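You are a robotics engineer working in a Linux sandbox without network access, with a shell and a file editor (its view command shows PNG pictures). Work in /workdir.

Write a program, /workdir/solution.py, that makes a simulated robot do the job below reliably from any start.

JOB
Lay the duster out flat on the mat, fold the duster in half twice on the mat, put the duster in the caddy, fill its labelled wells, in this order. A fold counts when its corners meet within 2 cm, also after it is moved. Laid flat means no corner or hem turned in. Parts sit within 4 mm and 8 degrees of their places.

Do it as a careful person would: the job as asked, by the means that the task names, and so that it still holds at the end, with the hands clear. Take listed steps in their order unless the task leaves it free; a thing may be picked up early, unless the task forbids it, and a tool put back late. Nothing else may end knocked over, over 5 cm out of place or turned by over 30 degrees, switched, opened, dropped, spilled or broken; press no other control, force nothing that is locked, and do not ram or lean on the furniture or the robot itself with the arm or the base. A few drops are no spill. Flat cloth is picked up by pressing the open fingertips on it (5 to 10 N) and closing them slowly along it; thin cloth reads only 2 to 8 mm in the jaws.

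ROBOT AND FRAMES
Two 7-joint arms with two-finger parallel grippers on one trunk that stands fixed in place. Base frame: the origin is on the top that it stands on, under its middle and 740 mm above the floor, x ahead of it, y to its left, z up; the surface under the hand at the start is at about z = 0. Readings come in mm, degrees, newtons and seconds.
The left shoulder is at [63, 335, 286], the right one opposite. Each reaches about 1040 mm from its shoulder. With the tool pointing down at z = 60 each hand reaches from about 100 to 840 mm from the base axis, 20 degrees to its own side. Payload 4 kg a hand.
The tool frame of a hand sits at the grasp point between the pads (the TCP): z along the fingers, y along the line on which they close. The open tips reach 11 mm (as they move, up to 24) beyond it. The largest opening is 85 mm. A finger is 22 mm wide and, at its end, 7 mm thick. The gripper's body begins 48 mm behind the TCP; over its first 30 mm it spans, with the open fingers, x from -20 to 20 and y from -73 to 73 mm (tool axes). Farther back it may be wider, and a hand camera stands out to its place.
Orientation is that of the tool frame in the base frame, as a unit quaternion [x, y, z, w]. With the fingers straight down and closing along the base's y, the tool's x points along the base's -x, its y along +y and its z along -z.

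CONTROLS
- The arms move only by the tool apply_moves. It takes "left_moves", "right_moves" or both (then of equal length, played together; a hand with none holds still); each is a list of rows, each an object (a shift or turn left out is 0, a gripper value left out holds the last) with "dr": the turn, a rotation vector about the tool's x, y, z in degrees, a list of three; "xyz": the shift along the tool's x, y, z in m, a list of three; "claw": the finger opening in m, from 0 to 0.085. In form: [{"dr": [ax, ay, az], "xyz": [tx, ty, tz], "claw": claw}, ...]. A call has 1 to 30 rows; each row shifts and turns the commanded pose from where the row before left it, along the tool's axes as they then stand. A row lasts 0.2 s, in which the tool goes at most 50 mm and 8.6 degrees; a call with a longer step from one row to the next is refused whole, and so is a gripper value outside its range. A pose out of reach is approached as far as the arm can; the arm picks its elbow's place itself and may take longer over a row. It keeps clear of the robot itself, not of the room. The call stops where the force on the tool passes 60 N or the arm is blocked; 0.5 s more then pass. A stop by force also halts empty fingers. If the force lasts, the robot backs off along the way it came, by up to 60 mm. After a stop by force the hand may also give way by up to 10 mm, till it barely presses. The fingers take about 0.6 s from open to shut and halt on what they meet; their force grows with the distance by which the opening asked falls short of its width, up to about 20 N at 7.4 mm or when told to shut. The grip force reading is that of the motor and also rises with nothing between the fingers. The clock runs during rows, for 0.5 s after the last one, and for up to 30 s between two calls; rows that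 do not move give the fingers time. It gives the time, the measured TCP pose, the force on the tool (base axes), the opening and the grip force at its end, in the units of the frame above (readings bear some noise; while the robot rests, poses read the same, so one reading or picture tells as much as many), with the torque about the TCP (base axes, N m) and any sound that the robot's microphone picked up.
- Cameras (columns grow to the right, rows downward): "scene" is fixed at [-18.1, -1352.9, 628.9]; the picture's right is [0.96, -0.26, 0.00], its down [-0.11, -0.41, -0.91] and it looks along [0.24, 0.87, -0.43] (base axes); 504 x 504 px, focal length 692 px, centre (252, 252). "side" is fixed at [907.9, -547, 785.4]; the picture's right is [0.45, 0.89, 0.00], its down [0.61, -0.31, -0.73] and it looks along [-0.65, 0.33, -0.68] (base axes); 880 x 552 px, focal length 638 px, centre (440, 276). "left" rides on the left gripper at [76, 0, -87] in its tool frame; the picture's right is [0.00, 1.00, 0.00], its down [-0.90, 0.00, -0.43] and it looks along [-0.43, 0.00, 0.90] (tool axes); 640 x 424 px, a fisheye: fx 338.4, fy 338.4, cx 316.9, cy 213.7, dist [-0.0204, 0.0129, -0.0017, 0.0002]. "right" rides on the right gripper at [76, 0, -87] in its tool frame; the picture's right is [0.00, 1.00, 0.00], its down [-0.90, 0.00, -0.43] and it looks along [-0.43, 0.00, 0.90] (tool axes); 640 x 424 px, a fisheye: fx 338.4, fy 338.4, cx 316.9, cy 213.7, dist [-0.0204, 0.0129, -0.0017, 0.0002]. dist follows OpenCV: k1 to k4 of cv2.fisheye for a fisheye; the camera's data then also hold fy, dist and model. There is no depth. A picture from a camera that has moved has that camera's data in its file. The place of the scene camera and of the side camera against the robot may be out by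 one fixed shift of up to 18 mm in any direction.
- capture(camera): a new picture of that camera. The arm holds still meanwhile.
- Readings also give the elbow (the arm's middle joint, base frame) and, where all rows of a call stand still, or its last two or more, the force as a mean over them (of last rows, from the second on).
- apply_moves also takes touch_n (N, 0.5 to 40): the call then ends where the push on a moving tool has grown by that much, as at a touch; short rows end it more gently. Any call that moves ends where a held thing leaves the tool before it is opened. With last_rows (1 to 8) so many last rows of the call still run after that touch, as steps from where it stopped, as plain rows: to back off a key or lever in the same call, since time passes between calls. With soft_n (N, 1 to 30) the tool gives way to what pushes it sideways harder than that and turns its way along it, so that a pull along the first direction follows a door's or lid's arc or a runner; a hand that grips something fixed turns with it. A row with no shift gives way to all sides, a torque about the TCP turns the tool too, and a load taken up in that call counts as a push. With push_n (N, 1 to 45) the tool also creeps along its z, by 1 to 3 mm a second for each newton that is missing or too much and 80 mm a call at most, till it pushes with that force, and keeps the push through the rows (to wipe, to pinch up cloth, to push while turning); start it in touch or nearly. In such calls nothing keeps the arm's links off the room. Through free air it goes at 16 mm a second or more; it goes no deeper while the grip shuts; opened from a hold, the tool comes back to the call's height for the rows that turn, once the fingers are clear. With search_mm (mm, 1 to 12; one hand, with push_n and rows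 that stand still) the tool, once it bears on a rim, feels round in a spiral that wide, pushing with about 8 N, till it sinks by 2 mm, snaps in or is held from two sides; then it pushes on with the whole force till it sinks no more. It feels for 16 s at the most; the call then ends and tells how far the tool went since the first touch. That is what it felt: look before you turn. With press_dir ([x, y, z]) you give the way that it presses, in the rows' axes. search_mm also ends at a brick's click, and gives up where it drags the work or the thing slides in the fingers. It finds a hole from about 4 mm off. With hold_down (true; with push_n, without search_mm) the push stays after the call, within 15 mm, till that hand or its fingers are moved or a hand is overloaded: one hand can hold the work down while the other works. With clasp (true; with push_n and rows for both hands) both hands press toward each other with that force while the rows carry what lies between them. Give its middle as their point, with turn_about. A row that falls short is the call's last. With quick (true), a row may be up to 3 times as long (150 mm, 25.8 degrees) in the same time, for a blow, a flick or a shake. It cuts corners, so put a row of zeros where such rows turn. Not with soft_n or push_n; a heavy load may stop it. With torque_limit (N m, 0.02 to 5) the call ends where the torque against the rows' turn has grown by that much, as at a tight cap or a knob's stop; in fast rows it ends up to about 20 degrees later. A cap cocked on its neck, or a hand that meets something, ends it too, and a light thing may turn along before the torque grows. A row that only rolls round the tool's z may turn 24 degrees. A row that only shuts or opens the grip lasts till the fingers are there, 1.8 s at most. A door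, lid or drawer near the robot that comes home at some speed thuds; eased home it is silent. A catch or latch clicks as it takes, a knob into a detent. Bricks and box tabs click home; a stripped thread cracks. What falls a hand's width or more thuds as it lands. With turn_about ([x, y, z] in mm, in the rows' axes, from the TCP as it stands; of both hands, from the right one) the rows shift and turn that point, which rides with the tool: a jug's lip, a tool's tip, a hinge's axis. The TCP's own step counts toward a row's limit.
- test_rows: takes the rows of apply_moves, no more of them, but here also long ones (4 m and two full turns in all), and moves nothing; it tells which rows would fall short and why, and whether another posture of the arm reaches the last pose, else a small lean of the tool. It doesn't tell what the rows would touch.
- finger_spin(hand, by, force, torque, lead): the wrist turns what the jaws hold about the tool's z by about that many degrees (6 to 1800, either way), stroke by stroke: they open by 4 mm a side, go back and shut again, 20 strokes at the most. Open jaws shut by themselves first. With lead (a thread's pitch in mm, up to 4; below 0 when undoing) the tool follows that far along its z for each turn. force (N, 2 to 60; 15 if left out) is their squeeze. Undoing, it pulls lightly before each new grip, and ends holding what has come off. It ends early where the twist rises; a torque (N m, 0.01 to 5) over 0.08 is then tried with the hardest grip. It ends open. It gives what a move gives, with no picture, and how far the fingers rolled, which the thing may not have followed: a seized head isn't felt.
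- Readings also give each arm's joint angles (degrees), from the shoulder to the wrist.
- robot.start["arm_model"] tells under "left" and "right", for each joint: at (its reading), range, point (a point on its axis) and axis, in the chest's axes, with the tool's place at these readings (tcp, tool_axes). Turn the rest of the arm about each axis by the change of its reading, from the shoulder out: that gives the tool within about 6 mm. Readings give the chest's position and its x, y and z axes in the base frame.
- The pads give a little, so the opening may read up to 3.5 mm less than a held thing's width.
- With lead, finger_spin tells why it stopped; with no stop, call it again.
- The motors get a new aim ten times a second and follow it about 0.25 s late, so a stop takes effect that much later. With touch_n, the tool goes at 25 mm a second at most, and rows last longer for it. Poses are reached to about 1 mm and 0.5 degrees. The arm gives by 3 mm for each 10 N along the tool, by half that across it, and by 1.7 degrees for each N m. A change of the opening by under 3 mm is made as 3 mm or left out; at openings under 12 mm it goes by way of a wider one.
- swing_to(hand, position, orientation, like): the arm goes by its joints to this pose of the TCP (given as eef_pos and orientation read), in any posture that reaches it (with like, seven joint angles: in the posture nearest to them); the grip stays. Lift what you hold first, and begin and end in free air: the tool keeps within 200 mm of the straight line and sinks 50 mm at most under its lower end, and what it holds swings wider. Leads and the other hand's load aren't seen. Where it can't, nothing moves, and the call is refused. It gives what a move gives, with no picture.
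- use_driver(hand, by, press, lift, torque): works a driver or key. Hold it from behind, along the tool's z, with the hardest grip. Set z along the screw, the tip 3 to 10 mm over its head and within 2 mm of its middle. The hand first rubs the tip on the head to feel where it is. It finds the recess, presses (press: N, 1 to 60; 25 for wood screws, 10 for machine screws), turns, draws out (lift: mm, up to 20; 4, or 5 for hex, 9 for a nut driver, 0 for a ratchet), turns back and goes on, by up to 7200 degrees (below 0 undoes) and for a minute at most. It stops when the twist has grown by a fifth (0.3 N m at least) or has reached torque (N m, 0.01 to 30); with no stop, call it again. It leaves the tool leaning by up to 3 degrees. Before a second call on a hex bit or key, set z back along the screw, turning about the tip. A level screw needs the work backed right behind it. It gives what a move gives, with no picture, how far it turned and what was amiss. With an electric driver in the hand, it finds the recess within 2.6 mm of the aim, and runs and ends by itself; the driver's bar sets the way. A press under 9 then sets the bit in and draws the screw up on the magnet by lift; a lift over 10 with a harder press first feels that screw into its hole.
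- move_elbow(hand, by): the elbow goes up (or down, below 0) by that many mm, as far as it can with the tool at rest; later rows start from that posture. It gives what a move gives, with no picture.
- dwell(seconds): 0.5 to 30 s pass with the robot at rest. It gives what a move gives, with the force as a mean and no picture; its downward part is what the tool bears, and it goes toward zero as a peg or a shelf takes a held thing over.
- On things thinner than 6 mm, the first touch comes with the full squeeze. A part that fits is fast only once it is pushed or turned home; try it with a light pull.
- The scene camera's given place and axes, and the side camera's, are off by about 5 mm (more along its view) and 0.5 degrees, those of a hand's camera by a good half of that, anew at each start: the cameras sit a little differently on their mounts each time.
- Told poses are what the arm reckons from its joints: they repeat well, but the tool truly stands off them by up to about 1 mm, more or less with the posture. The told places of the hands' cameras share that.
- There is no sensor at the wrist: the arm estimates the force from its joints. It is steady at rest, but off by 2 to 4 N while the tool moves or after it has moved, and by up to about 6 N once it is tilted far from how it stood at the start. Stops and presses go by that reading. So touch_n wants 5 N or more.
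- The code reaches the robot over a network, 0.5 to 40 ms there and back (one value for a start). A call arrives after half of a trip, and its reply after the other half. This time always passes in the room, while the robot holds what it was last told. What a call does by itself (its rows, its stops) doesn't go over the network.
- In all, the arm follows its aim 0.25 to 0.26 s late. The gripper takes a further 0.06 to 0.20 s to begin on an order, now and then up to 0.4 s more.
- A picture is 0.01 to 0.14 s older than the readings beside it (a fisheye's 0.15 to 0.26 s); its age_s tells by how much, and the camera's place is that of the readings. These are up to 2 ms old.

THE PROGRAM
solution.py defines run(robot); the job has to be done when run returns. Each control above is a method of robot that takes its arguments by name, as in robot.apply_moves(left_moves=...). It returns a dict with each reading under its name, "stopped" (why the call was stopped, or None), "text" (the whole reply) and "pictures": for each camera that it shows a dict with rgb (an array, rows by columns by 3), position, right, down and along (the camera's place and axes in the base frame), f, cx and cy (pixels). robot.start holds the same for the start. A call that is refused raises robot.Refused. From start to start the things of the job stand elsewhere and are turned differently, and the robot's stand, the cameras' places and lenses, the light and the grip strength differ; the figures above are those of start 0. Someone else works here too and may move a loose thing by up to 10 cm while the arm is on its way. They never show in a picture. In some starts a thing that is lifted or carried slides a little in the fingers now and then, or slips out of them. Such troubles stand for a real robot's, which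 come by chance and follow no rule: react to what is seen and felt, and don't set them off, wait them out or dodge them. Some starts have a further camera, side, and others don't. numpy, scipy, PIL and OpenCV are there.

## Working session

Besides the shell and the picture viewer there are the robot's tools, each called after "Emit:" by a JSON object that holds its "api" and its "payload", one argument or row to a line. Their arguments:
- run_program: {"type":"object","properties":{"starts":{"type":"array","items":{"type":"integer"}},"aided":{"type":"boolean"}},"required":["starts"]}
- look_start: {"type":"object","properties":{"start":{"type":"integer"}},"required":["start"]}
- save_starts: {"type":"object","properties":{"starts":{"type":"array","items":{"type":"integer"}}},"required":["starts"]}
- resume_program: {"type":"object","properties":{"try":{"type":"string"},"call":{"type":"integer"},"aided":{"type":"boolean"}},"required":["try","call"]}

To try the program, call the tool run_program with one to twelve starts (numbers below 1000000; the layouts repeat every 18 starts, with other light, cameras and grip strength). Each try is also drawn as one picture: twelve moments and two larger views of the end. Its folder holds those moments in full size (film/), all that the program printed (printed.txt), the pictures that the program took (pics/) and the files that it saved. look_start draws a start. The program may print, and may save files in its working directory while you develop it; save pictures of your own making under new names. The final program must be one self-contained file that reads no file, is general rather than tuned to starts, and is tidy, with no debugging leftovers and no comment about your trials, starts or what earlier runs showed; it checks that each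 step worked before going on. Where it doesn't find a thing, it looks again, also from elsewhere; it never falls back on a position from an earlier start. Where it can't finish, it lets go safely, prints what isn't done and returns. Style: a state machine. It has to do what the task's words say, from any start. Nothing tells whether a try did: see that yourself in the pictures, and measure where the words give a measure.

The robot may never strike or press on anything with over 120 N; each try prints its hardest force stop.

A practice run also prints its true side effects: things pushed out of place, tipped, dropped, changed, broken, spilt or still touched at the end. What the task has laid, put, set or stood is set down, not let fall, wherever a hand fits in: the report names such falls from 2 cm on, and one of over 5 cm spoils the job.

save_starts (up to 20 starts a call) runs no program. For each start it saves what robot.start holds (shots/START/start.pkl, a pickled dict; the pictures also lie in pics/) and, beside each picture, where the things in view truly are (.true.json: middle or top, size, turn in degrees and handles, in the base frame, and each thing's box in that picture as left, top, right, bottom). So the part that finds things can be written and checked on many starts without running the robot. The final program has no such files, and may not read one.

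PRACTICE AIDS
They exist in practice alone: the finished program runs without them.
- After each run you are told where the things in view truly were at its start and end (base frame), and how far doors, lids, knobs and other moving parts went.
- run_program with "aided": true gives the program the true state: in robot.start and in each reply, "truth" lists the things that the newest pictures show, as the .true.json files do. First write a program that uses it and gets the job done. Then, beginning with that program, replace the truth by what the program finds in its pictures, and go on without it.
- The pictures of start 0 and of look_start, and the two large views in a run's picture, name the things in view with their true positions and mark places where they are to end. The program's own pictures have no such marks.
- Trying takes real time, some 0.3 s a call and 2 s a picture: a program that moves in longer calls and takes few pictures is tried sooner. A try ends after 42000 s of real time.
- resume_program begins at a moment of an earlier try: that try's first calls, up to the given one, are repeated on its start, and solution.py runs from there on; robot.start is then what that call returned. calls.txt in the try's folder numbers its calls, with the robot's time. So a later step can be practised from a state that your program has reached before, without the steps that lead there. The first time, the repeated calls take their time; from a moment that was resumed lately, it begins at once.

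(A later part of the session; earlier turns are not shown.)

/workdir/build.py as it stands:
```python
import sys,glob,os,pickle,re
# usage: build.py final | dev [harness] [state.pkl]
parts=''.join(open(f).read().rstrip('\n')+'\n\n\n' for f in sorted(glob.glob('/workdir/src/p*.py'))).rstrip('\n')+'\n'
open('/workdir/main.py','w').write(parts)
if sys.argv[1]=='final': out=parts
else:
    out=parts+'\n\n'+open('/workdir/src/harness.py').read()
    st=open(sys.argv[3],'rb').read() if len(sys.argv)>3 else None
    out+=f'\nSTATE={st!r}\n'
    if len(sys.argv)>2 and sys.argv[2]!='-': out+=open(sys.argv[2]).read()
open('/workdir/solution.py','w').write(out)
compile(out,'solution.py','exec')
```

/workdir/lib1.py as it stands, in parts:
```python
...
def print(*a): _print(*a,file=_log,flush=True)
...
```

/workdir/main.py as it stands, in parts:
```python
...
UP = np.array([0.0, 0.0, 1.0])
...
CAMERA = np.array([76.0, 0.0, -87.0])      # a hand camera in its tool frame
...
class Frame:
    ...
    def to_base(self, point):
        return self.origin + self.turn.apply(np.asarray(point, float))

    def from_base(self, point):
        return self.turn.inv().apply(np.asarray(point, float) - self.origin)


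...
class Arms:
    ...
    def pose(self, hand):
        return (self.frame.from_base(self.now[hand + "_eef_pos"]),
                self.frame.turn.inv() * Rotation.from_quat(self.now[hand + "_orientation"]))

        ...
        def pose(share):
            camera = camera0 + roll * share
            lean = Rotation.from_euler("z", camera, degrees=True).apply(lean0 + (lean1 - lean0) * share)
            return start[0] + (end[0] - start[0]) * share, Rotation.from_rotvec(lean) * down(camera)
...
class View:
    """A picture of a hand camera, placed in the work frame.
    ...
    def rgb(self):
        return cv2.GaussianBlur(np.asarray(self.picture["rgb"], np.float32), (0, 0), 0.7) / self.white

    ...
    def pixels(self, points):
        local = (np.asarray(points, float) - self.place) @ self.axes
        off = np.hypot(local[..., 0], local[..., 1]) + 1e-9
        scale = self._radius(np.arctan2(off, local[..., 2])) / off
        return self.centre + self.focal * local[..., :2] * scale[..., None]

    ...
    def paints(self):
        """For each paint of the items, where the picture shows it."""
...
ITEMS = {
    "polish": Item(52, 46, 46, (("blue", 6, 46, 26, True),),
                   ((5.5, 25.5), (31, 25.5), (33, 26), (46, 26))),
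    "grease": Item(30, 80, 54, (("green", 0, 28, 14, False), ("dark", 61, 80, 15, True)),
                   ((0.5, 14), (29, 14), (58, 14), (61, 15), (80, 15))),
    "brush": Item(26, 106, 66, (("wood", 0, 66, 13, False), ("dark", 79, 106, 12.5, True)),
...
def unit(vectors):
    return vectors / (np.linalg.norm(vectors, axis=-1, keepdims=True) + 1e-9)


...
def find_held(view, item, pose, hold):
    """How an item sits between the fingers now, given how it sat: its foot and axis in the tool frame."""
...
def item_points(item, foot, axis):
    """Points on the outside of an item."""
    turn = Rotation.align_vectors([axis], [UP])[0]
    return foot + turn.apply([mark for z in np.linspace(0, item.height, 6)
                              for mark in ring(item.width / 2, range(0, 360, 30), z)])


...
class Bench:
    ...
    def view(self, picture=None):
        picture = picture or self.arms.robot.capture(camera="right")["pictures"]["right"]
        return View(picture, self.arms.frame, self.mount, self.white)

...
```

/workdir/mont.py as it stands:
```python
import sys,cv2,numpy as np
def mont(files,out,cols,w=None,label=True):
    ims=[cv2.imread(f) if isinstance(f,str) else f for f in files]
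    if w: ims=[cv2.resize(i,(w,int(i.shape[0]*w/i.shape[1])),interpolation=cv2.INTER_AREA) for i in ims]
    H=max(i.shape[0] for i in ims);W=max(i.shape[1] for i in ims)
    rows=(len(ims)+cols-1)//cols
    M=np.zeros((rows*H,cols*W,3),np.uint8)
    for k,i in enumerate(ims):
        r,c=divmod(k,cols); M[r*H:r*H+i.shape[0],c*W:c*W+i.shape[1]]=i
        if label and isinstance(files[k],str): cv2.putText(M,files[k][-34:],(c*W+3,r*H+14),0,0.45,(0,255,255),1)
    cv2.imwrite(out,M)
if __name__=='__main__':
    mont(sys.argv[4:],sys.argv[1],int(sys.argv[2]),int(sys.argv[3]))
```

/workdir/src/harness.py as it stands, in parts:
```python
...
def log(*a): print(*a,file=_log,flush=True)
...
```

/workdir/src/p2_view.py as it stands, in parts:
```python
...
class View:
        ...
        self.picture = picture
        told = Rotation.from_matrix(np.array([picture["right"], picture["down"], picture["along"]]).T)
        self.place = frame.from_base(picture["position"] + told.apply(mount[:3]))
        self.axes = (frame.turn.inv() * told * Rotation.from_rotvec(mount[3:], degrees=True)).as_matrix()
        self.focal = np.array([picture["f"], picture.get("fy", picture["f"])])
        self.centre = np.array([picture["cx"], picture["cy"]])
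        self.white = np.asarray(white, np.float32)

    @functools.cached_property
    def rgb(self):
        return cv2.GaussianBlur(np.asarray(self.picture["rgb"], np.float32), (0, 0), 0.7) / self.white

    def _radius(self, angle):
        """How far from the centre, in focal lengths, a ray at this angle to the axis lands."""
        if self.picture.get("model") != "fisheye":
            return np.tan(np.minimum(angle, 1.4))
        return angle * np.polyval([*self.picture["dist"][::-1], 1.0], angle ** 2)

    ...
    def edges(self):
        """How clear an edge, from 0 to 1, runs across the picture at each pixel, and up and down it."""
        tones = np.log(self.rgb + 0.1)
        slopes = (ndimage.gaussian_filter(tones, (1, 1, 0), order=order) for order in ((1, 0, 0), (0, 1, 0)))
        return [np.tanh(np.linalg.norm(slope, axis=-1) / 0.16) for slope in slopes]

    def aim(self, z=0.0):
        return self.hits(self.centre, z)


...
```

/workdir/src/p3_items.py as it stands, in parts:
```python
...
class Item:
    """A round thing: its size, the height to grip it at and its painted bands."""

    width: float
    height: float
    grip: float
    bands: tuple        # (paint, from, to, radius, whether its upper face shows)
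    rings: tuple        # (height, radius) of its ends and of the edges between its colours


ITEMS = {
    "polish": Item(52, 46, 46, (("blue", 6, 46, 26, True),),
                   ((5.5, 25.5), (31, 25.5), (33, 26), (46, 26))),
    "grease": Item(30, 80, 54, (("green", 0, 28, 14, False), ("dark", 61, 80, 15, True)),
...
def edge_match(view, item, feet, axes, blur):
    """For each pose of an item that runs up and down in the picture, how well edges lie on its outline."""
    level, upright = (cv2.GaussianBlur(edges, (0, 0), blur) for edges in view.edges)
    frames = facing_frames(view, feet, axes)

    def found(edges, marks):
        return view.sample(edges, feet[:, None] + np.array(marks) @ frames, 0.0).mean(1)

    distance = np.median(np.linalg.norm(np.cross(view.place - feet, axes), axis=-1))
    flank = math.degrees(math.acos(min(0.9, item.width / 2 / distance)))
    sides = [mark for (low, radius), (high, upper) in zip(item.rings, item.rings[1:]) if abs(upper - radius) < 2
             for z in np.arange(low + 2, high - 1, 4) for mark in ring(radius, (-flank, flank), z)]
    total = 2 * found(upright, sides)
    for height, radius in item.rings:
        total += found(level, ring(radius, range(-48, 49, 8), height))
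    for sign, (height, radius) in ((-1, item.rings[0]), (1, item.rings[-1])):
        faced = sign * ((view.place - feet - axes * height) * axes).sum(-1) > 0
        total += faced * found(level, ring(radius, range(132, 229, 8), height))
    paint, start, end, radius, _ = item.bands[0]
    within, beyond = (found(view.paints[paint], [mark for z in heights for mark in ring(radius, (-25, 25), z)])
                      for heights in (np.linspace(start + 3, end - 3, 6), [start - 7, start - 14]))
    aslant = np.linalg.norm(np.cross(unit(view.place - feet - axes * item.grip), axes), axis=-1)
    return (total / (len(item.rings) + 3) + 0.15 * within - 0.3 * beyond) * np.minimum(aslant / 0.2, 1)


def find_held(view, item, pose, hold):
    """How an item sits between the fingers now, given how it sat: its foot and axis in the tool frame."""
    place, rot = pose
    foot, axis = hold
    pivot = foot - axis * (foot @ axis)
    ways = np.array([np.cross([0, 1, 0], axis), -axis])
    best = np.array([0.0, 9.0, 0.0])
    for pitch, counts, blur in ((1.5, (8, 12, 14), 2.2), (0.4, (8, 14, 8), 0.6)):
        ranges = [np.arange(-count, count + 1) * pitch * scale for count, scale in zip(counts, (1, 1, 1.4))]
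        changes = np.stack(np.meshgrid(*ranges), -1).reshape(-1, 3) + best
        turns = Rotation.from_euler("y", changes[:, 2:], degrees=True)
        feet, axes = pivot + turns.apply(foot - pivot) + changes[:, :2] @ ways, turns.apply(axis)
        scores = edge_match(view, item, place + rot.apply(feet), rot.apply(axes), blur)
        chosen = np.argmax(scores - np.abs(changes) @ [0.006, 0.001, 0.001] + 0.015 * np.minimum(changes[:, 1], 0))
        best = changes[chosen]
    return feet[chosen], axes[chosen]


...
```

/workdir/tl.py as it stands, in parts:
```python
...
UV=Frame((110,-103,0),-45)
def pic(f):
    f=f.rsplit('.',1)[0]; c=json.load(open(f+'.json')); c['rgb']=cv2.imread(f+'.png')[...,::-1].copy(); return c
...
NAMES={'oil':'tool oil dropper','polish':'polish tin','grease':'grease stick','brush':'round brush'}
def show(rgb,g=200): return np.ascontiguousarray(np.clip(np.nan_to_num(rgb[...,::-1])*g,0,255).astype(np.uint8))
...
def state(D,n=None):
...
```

View /workdir/a.png

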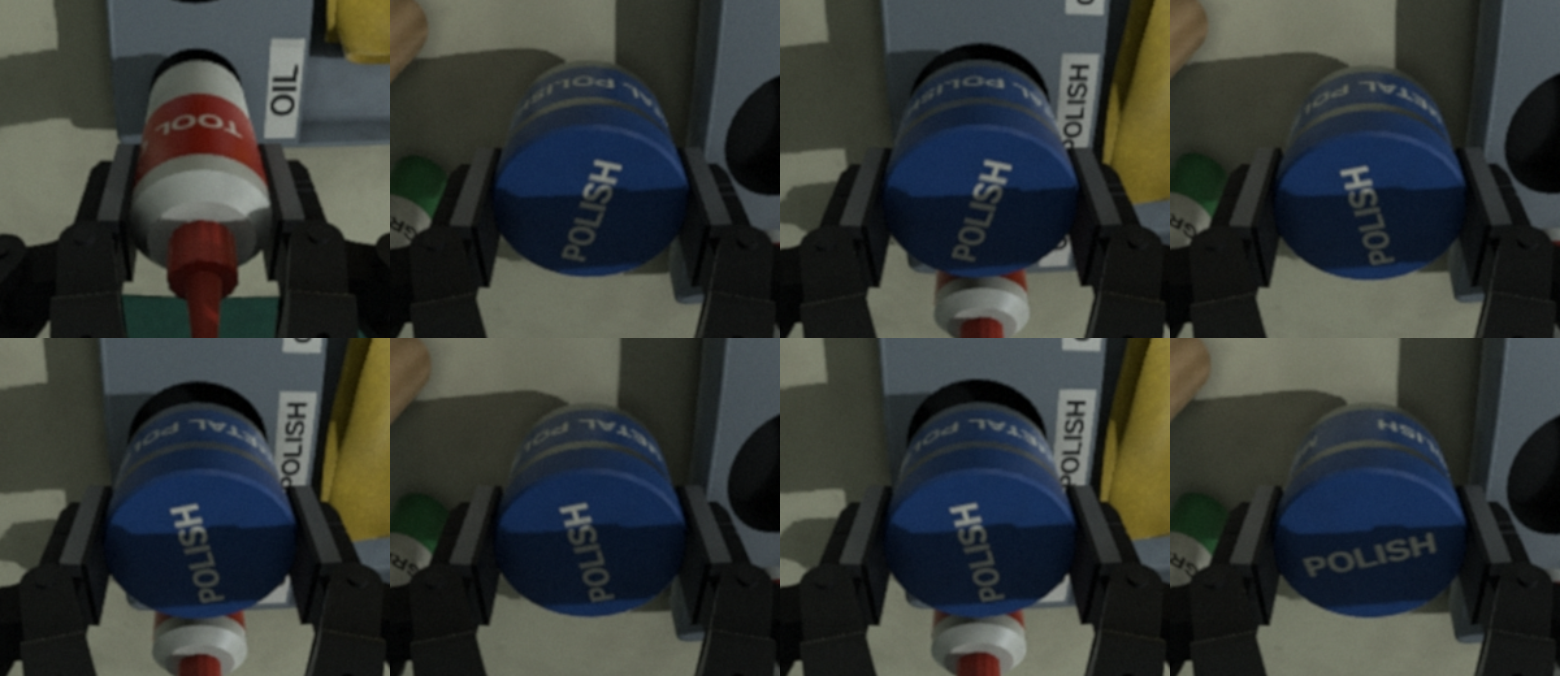

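```bash
cd /workdir && cat > held.py <<'E'
from tl import *
import re
W={52:'polish',30:'grease',26:'brush',35:'oil'}
def vec(s): return np.array([float(x) for x in s.split()])
def cases(D):
    fs=[f for f in sorted(glob.glob(D+'/pics/*_right.png')) if not f.endswith('000_right.png')]
    s=state(D); k=-1; true={}; out=[]; first=True; L=open(D+'/log.txt').read().split('\n')
    for i,l in enumerate(L):
        if l.startswith('=='): first=True
        if 'capture right' in l: k+=1
        m=re.match(r' +true (.*) \[(.*)\] tilt (\S+)',l)
        if m: true[m[1]]=(vec(m[2]),float(m[3]))
        m=re.match(r' +held (\d+) \[(.*)\] was \[(.*)\] tilt (\S+)',l)
        if m:
            name=W[int(m[1])]; p=pic(fs[k]); v=View(p,s.frame,s.mount,s.white); v0=View(p,s.frame)
            camrot=Rotation.from_matrix(np.array([[0,1,0],[-0.9034,0,-0.4289],[-0.4289,0,0.9034]]).T)
            rot=Rotation.from_matrix(v0.axes)*camrot.inv(); pose=(v0.place-rot.apply(CAMERA),rot)
            if first: axis=rot.inv().apply(UP); axis[1]=0; hold=(vec(m[3]),unit(axis)); ref=v; c0=None
            c=rot.inv().apply(s.frame.from_base(UV.to_base(true[NAMES[name]][0]))-pose[0])
            if first: c0=c
            out.append(dict(f=fs[k],name=name,view=v,ref=ref,pose=pose,hold=hold,first=first,moved=c-c0,tilt=true[NAMES[name]][1])); first=False
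    return out
RUNS=['094_start0','094_start1','094_start2','094_start5','094_start6','094_start7','089_start1','089_start3','075_start0','075_start3','074_start0','074_start3','073_start0','073_start3']
E
cat > t24.py <<'E'
from held import *
def drift(item,ref,view,pose,hold):
    paint=item.bands[0][0]
    px=view.pixels(pose[0]+pose[1].apply(item_points(item,*hold))).astype(np.int32)
    reg=cv2.dilate(cv2.fillConvexPoly(np.zeros(view.rgb.shape[:2],np.uint8),cv2.convexHull(px),1),np.ones((25,25),np.uint8))>0
    a,b=(v.paints[paint]*reg for v in(ref,view))
    return np.abs(a-b).sum()/max((a>0.5).any(0).sum(),1)
for r in RUNS:
    try: cs=cases('runs/'+r)
    except Exception as e: print(r,e); continue
    o=[]
    for c in cs:
        if c['first']: continue
        it=ITEMS[c['name']]; d=drift(it,c['ref'],c['view'],c['pose'],c['hold'])
        f,a=find_held(c['view'],it,c['pose'],c['hold']); e=np.linalg.norm(f-c['hold'][0])
        m=np.linalg.norm(c['moved'])
        o.append(f"{c['name'][0]}:{d:.0f}/{e:.0f}"+(f"*{m:.0f}t{c['tilt']:.0f}" if m>3.5 or c['tilt']>3 else ''))
    print(r,' '.join(o))
E
python t24.py
```

```text
094_start0 g:24/11*12t1 g:24/11*12t1 p:68/0 b:26/19*18t4 b:26/19*18t2 o:16/1 o:10/2 o:9/2 p:14/1 p:20/1 g:5/1 g:5/1 b:25/18*19t1 b:26/19*18t1 b:4/1 b:5/1
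094_start1 o:8/2 b:3/2 g:2/1
094_start2 p:7/1 b:2/2 o:8/1 g:4/1 o:9/2 o:12/2 p:11/1 p:16/2 g:4/1 g:4/0 b:6/0 b:6/0
094_start5 p:40/0 b:3/1 g:2/0 o:5/2 o:10/2 o:11/2 p:10/2 p:15/4 p:5/2*1t4 p:8/1 p:13/31 p:8/1 p:8/1 p:14/30 p:6/2 p:71/0 p:78/4 p:70/2 p:10/0 p:10/30 p:9/2 p:9/1 p:11/4 g:4/0 g:5/0 b:4/0 b:4/1
094_start6 p:24/1 b:3/5 b:2/6 o:7/2 g:10/3 o:11/2 o:11/2 p:9/3 p:19/3 g:4/1 g:4/0 b:4/0 b:4/0
094_start7 p:36/2 g:3/1 b:3/4 b:2/4 o:9/2 o:8/1 o:8/1 p:13/0 p:17/28 p:12/0*1t6 p:13/1*1t17 p:12/1 p:16/31 p:10/1 p:10/1 p:13/28 g:5/1 g:6/1 b:4/3 b:4/3
089_start1 p:3/1 o:8/1 b:3/2
089_start3 p:25/3*1t9 b:3/1 g:29/4*6t3 g:29/4*5t1 o:71/24*25t1 o:71/25*24t1
075_start0 
075_start3 
074_start0 
074_start3 
073_start0 
073_start3 
```

```bash
cd /workdir && cat > t25.py <<'E'
from held import *
import pickle
RUNS=RUNS[:8]
C=[c for r in RUNS for c in cases('runs/'+r)]
c=[c for c in C if c['name']=='polish' and '094_start5' in c['f']]
out=[]
for x in (c[1],c[4],c[7],c[13]):
    v=x['view']; r,g,b=np.moveaxis(v.rgb,-1,0)
    im=np.dstack([np.clip(b/(g+1e-3)/2.5,0,1),np.clip(b/(r+1e-3)/4,0,1),np.clip(b*2,0,1)])
    out+= [cv2.resize(show(np.dstack([v.paints['blue']]*3),255)[140:400,170:470],(390,338)), cv2.resize(show(np.dstack([np.clip(np.log((b+.02)/(r+.02))/1.5,0,1)]*3),255)[140:400,170:470],(390,338))]
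    print(v.rgb[330,320],v.rgb[270,320],v.rgb[215,320],v.rgb[180,320])
mont(out,'a.png',4)
E
python t25.py
```

```text
[0.57 0.64 0.92] [0.39 0.47 0.78] [0.15 0.21 0.32] [0.36 0.36 0.35]
[0.11 0.16 0.29] [0.16 0.31 0.67] [0.24 0.3  0.43] [0.02 0.02 0.02]
[0.21 0.26 0.37] [0.94 0.96 1.13] [0.31 0.38 0.56] [0.86 0.85 0.86]
[0.11 0.17 0.29] [0.71 0.74 0.92] [0.28 0.35 0.52] [0.81 0.81 0.81]
```

View /workdir/a.png

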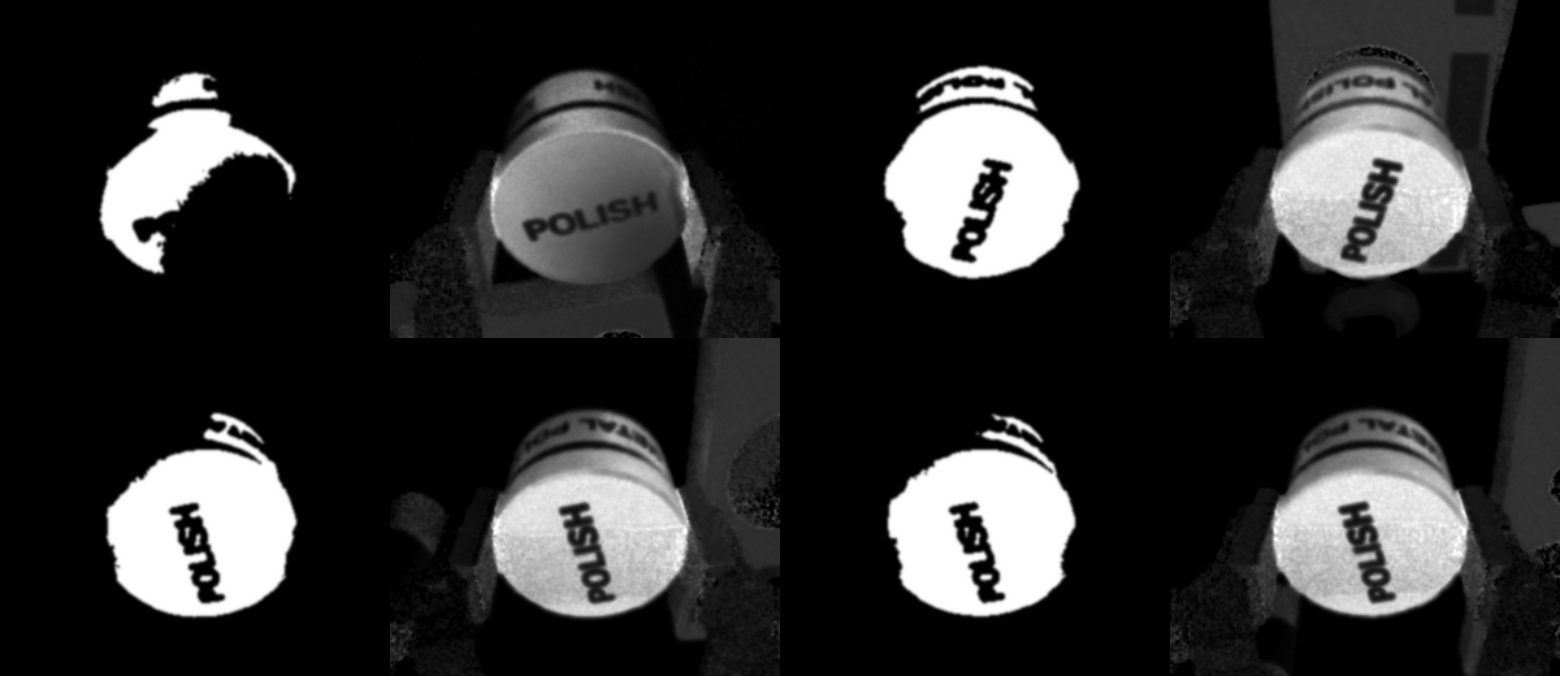

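```bash
cd /workdir && python - <<'E'
p='src/p2_view.py'; s=open(p).read()
old=s[s.index("    @functools.cached_property\n    def edges"):s.index("    def aim(self")]
new='''    def edges(self, shading):
        """How clear an edge, from 0 to 1, runs across the picture at each pixel, and up and down it.

        shading is how much a change of brightness counts beside a change of hue.
        """
        tones = np.log(self.rgb + 0.1)
        tones = (tones - (1 - shading) * tones.mean(-1, keepdims=True)) * (2.2 - 1.2 * shading)
        slopes = (ndimage.gaussian_filter(tones, (1, 1, 0), order=order) for order in ((1, 0, 0), (0, 1, 0)))
        return [np.tanh(np.linalg.norm(slope, axis=-1) / 0.16) for slope in slopes]

'''
s=s.replace(old,new); open(p,'w').write(s)
p='src/p3_items.py'; s=open(p).read()
s=s.replace("for edges in view.edges)","for edges in view.edges(item.shading))")
s=s.replace('''between its colours
''','''between its colours
    shading: float = 1.0        # how far its edges show in brightness, and not in hue alone
''')
s=s.replace("((5.5, 25.5), (31, 25.5), (33, 26), (46, 26))),","((5.5, 25.5), (31, 25.5), (33, 26), (46, 26)), 0.0),")
s=s.replace('''        chosen = np.argmax(scores''','''        scores -= (feet * -axes).sum(-1) > item.height + 18
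        chosen = np.argmax(scores''')
open(p,'w').write(s)
E
python build.py dev; cat > t24.py <<'E'
from held import *
import dataclasses
C={r:cases('runs/'+r) for r in RUNS[:8]}
for name in sys.argv[1:]:
  for sh in (0,0.25,0.5,1):
    it=dataclasses.replace(ITEMS[name],shading=sh); o=[]
    for r,cs in C.items():
      for c in cs:
        if c['name']!=name: continue
        f,a=find_held(c['view'],it,c['pose'],c['hold']); e=np.linalg.norm(f-c['hold'][0]); t=math.degrees(math.acos(min(1,a@c['hold'][1])))
        m=np.linalg.norm(c['moved'])
        o.append(f"{e:.0f}"+(f"t{t:.0f}" if t>2.5 else '')+(f"[*{m:.0f}t{c['tilt']:.0f}]" if m>3.5 or c['tilt']>3 else ''))
    print(name,sh,' '.join(o))
E
python t24.py polish brush oil grease
```

```text
polish 0 0 19t23 1 1 1 1 1 1 1 1 2 0 1 2 2 2 2[*1t4] 2 2 2 1 1 1 1 1 18t23 1 2 1 1 1 2 1 1 1 1 1 1 1 1 1 2 15t19 2 1 1 2[*1t6] 2[*1t17] 1 1 1 2 1 1 1 1 1 1 2 12t20[*1t9]
polish 0.25 0 0 1 1 2 1 1 1 1 1 2 0 1 2 2 1 2[*1t4] 1 1 1 1 1 1 1 1 1 0 1 0 1 0 1 0 1 1 1 1 1 1 1 4 2 2 2 1 1t3 1[*1t6] 1[*1t17] 1 1 2 1 1 1 2 1 0 1 3 12t20[*1t9]
polish 0.5 0 0 1 1 1 1 1 1 1 1 2 0 0 2 2 4t4 2[*1t4] 1 1 2 1t3 1 1 2 2t4 1 0 3 1t3 0 0 3t4 1t3 1 1 1 1 1 1 3 3 2 2 2 1 0 1[*1t6] 1[*1t17] 1 1 1 1 1 1 2 1 0 1 3 3[*1t9]
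polish 1 0 0 1 1 1 1 1 1 1 1 2 0 0 2 2 4t4 2[*1t4] 1 1 2 1t4 1 1 2 2t3 1 0 4t4 2t3 2t3 0 3t4 2t3 1 1 4t4 1 1 1 3 3 2 2 2 0 0 0t3[*1t6] 1t3[*1t17] 1 1 1 1t3 1 1 1 1 0 1 2t8 3[*1t9]
brush 0 5 20t4[*18t4] 20t4[*18t2] 3 19[*19t1] 20[*18t1] 2 2 2 1 2 1 2 0 0 2 0 1 0 1 2 1 1 1 1 1 1 2 2 2 3 3 2 1 2 1 1
brush 0.25 4 19t4[*18t4] 19t4[*18t2] 3 19[*19t1] 19[*18t1] 1 1 1 2 2 2 2 0 0 0 0 1 0 0 1 2 5 5 1 0 0 4 4 4 3 3 2 2 2 1 1
brush 0.5 4 19t4[*18t4] 19t4[*18t2] 3 19[*19t1] 19[*18t1] 1 1 1 2 2 2 2 0 0 0 0 1 0 0 1 2 5 5 0 0 0 4 4 4 3 3 2 2 2 1 1
brush 1 4 19t4[*18t4] 19t4[*18t2] 2 18[*19t1] 19[*18t1] 1 1 1 2 2 2 2 0 0 0 0 1 0 0 1 2 5 6 0 0 0 4 4 4 3 3 3 2 2 1 1
oil 0 2 3 3 2 1 1 1 1 1 2 2 2 1 1 3 2 2 1 1 2 2 3 2 2 2 2 2 1 1 1 25[*25t1] 25[*24t1]
oil 0.25 2 3 2 2 1 1 1 1 1 2 2 2 1 1 2 2 2 1 2 2 2 3 1 2 2 2 1 1 1 1 25[*25t1] 25[*24t1]
oil 0.5 2 3 2 2 2 1 1 1 1 2 2 2 1 2 2 2 2 1 2 2 2 2 1 2 2 1 1 1 1 1 24[*25t1] 25[*24t1]
oil 1 2 1 2 2 2 1 2 1 1 2 2 2 2 2 2 2 2 1 2 3 2 2 1 2 2 1 1 1 1 1 24[*25t1] 25[*24t1]
grease 0 0 12[*12t1] 12[*12t1] 2 1 1 0 0 0 1 1 1 1 0 0 2 1 1 3t3 3 2 2 1 1 3 3 2 0 1 2 5t3[*6t3] 5[*5t1]
grease 0.25 0 12[*12t1] 12[*12t1] 1 1 1 1 1 1 1 1 0 1 1 0 0 0 1 3 3 1 0 0 1 1 1 1 1 2 2 5[*6t3] 5[*5t1]
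grease 0.5 0 12[*12t1] 11t3[*12t1] 1 1 1 1 1 1 1 0 1 0 1 0 0 0 0 3 3 1 1 0 1 1 1 1 1 2 2 5[*6t3] 5[*5t1]
grease 1 0 11t3[*12t1] 11t3[*12t1] 1 1 1 1 1 1 1 0 1 0 1 0 0 0 0 3 3 1 1 0 1 1 1 1 1 2 2 4[*6t3] 4[*5t1]
```

```bash
cd /workdir && python - <<'E'
p='src/p2_view.py'; s=open(p).read()
old=s[s.index("    def edges(self, shading)"):s.index("        slopes = (ndimage")]
new='''    @functools.cached_property
    def edges(self):
        """How clear an edge, from 0 to 1, runs across the picture at each pixel, and up and down it.

        A change of hue counts for more than one of brightness, which may be a shadow's.
        """
        tones = np.log(self.rgb + 0.1)
        tones = 1.8 * (tones - 0.67 * tones.mean(-1, keepdims=True))
'''
s=s.replace(old,new); open(p,'w').write(s)
p='src/p3_items.py'; s=open(p).read()
s=s.replace("view.edges(item.shading))","view.edges)")
s=s.replace('''    shading: float = 1.0        # how far its edges show in brightness, and not in hue alone
''','')
s=s.replace("(46, 26)), 0.0),","(46, 26))),")
s=s.replace("[0.006, 0.001, 0.001]","[0.006, 0.001, 0.002]")
open(p,'w').write(s)
E
python build.py dev; sed -i 's/for sh in (0,0.25,0.5,1)/for sh in (0,)/; s/it=dataclasses.replace(ITEMS\[name\],shading=sh)/it=ITEMS[name]/' t24.py; python t24.py polish brush oil grease; grep -n -B3 -A12 "held 52" runs/089_start3/log.txt | grep -E "held|true|^.*#.* ap r" | sed -E 's/ +/ /g; s/J=\[[^]]*\]//' | head -12
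```

```text
polish 0 0 0 1 1 2 1 1 1 1 1 2 0 1 2 2 1 2[*1t4] 1 1 2 1 1 1 1 1 1 0 1 0 1 0 1 0 1 1 1 1 1 1 1 3 2 2 2 1 0 1[*1t6] 1[*1t17] 1 1 1 1 1 1 2 1 0 1 3 2[*1t9]
brush 0 4 19t4[*18t4] 19t4[*18t2] 3 19[*19t1] 19[*18t1] 1 1 1 2 2 2 2 0 0 0 1 1 0 0 1 2 5 5 0 0 0 4 4 4 3 3 2 2 2 1 1
oil 0 2 2 2 2 2 1 1 1 1 2 2 2 1 2 2 2 2 1 2 2 2 2 1 2 2 1 1 1 1 1 25[*25t1] 25[*24t1]
grease 0 0 12[*12t1] 12[*12t1] 1 1 1 1 1 1 1 0 1 1 1 0 0 0 0 3 3 1 0 0 1 1 1 1 1 2 2 5[*6t3] 5[*5t1]
48-#17 t=30.9 ap r [249.4 100.2 46.6] F=[ 0.1 0.9 -0.4] gap=53.2  
51: held 52 [ 0.1 0. 48.2] was [-0.5 -0. 46.6] tilt -7.8
52-#19 t=36.0 ap r [589.4 269.9 63.9] F=[ 0.6 0.3 -1.1] gap=53.2  
55- true polish tin [588.3 270.1 42. ] tilt 9
56: held 52 [-0.3 0. 48.2] was [ 0.1 0. 48.2] tilt 0.0
57-#21 t=37.6 ap r [589.9 270.5 48.7] F=[0.8 0.2 3.3] gap=53.2  
59-#22 t=39.0 ap r [589.9 270.5 47.4] F=[1.5 0.8 3.3] gap=69.9  
61-#23 t=40.3 ap r [590. 270.3 155.1] F=[ 1.3 1.6 -1.2] gap=69.9  
64-#24 t=42.9 ap r [336.7 76.3 155. ] F=[0.3 1.4 0.2] gap=85.3  
67- true polish tin [591.1 271.5 23. ] tilt 0
```

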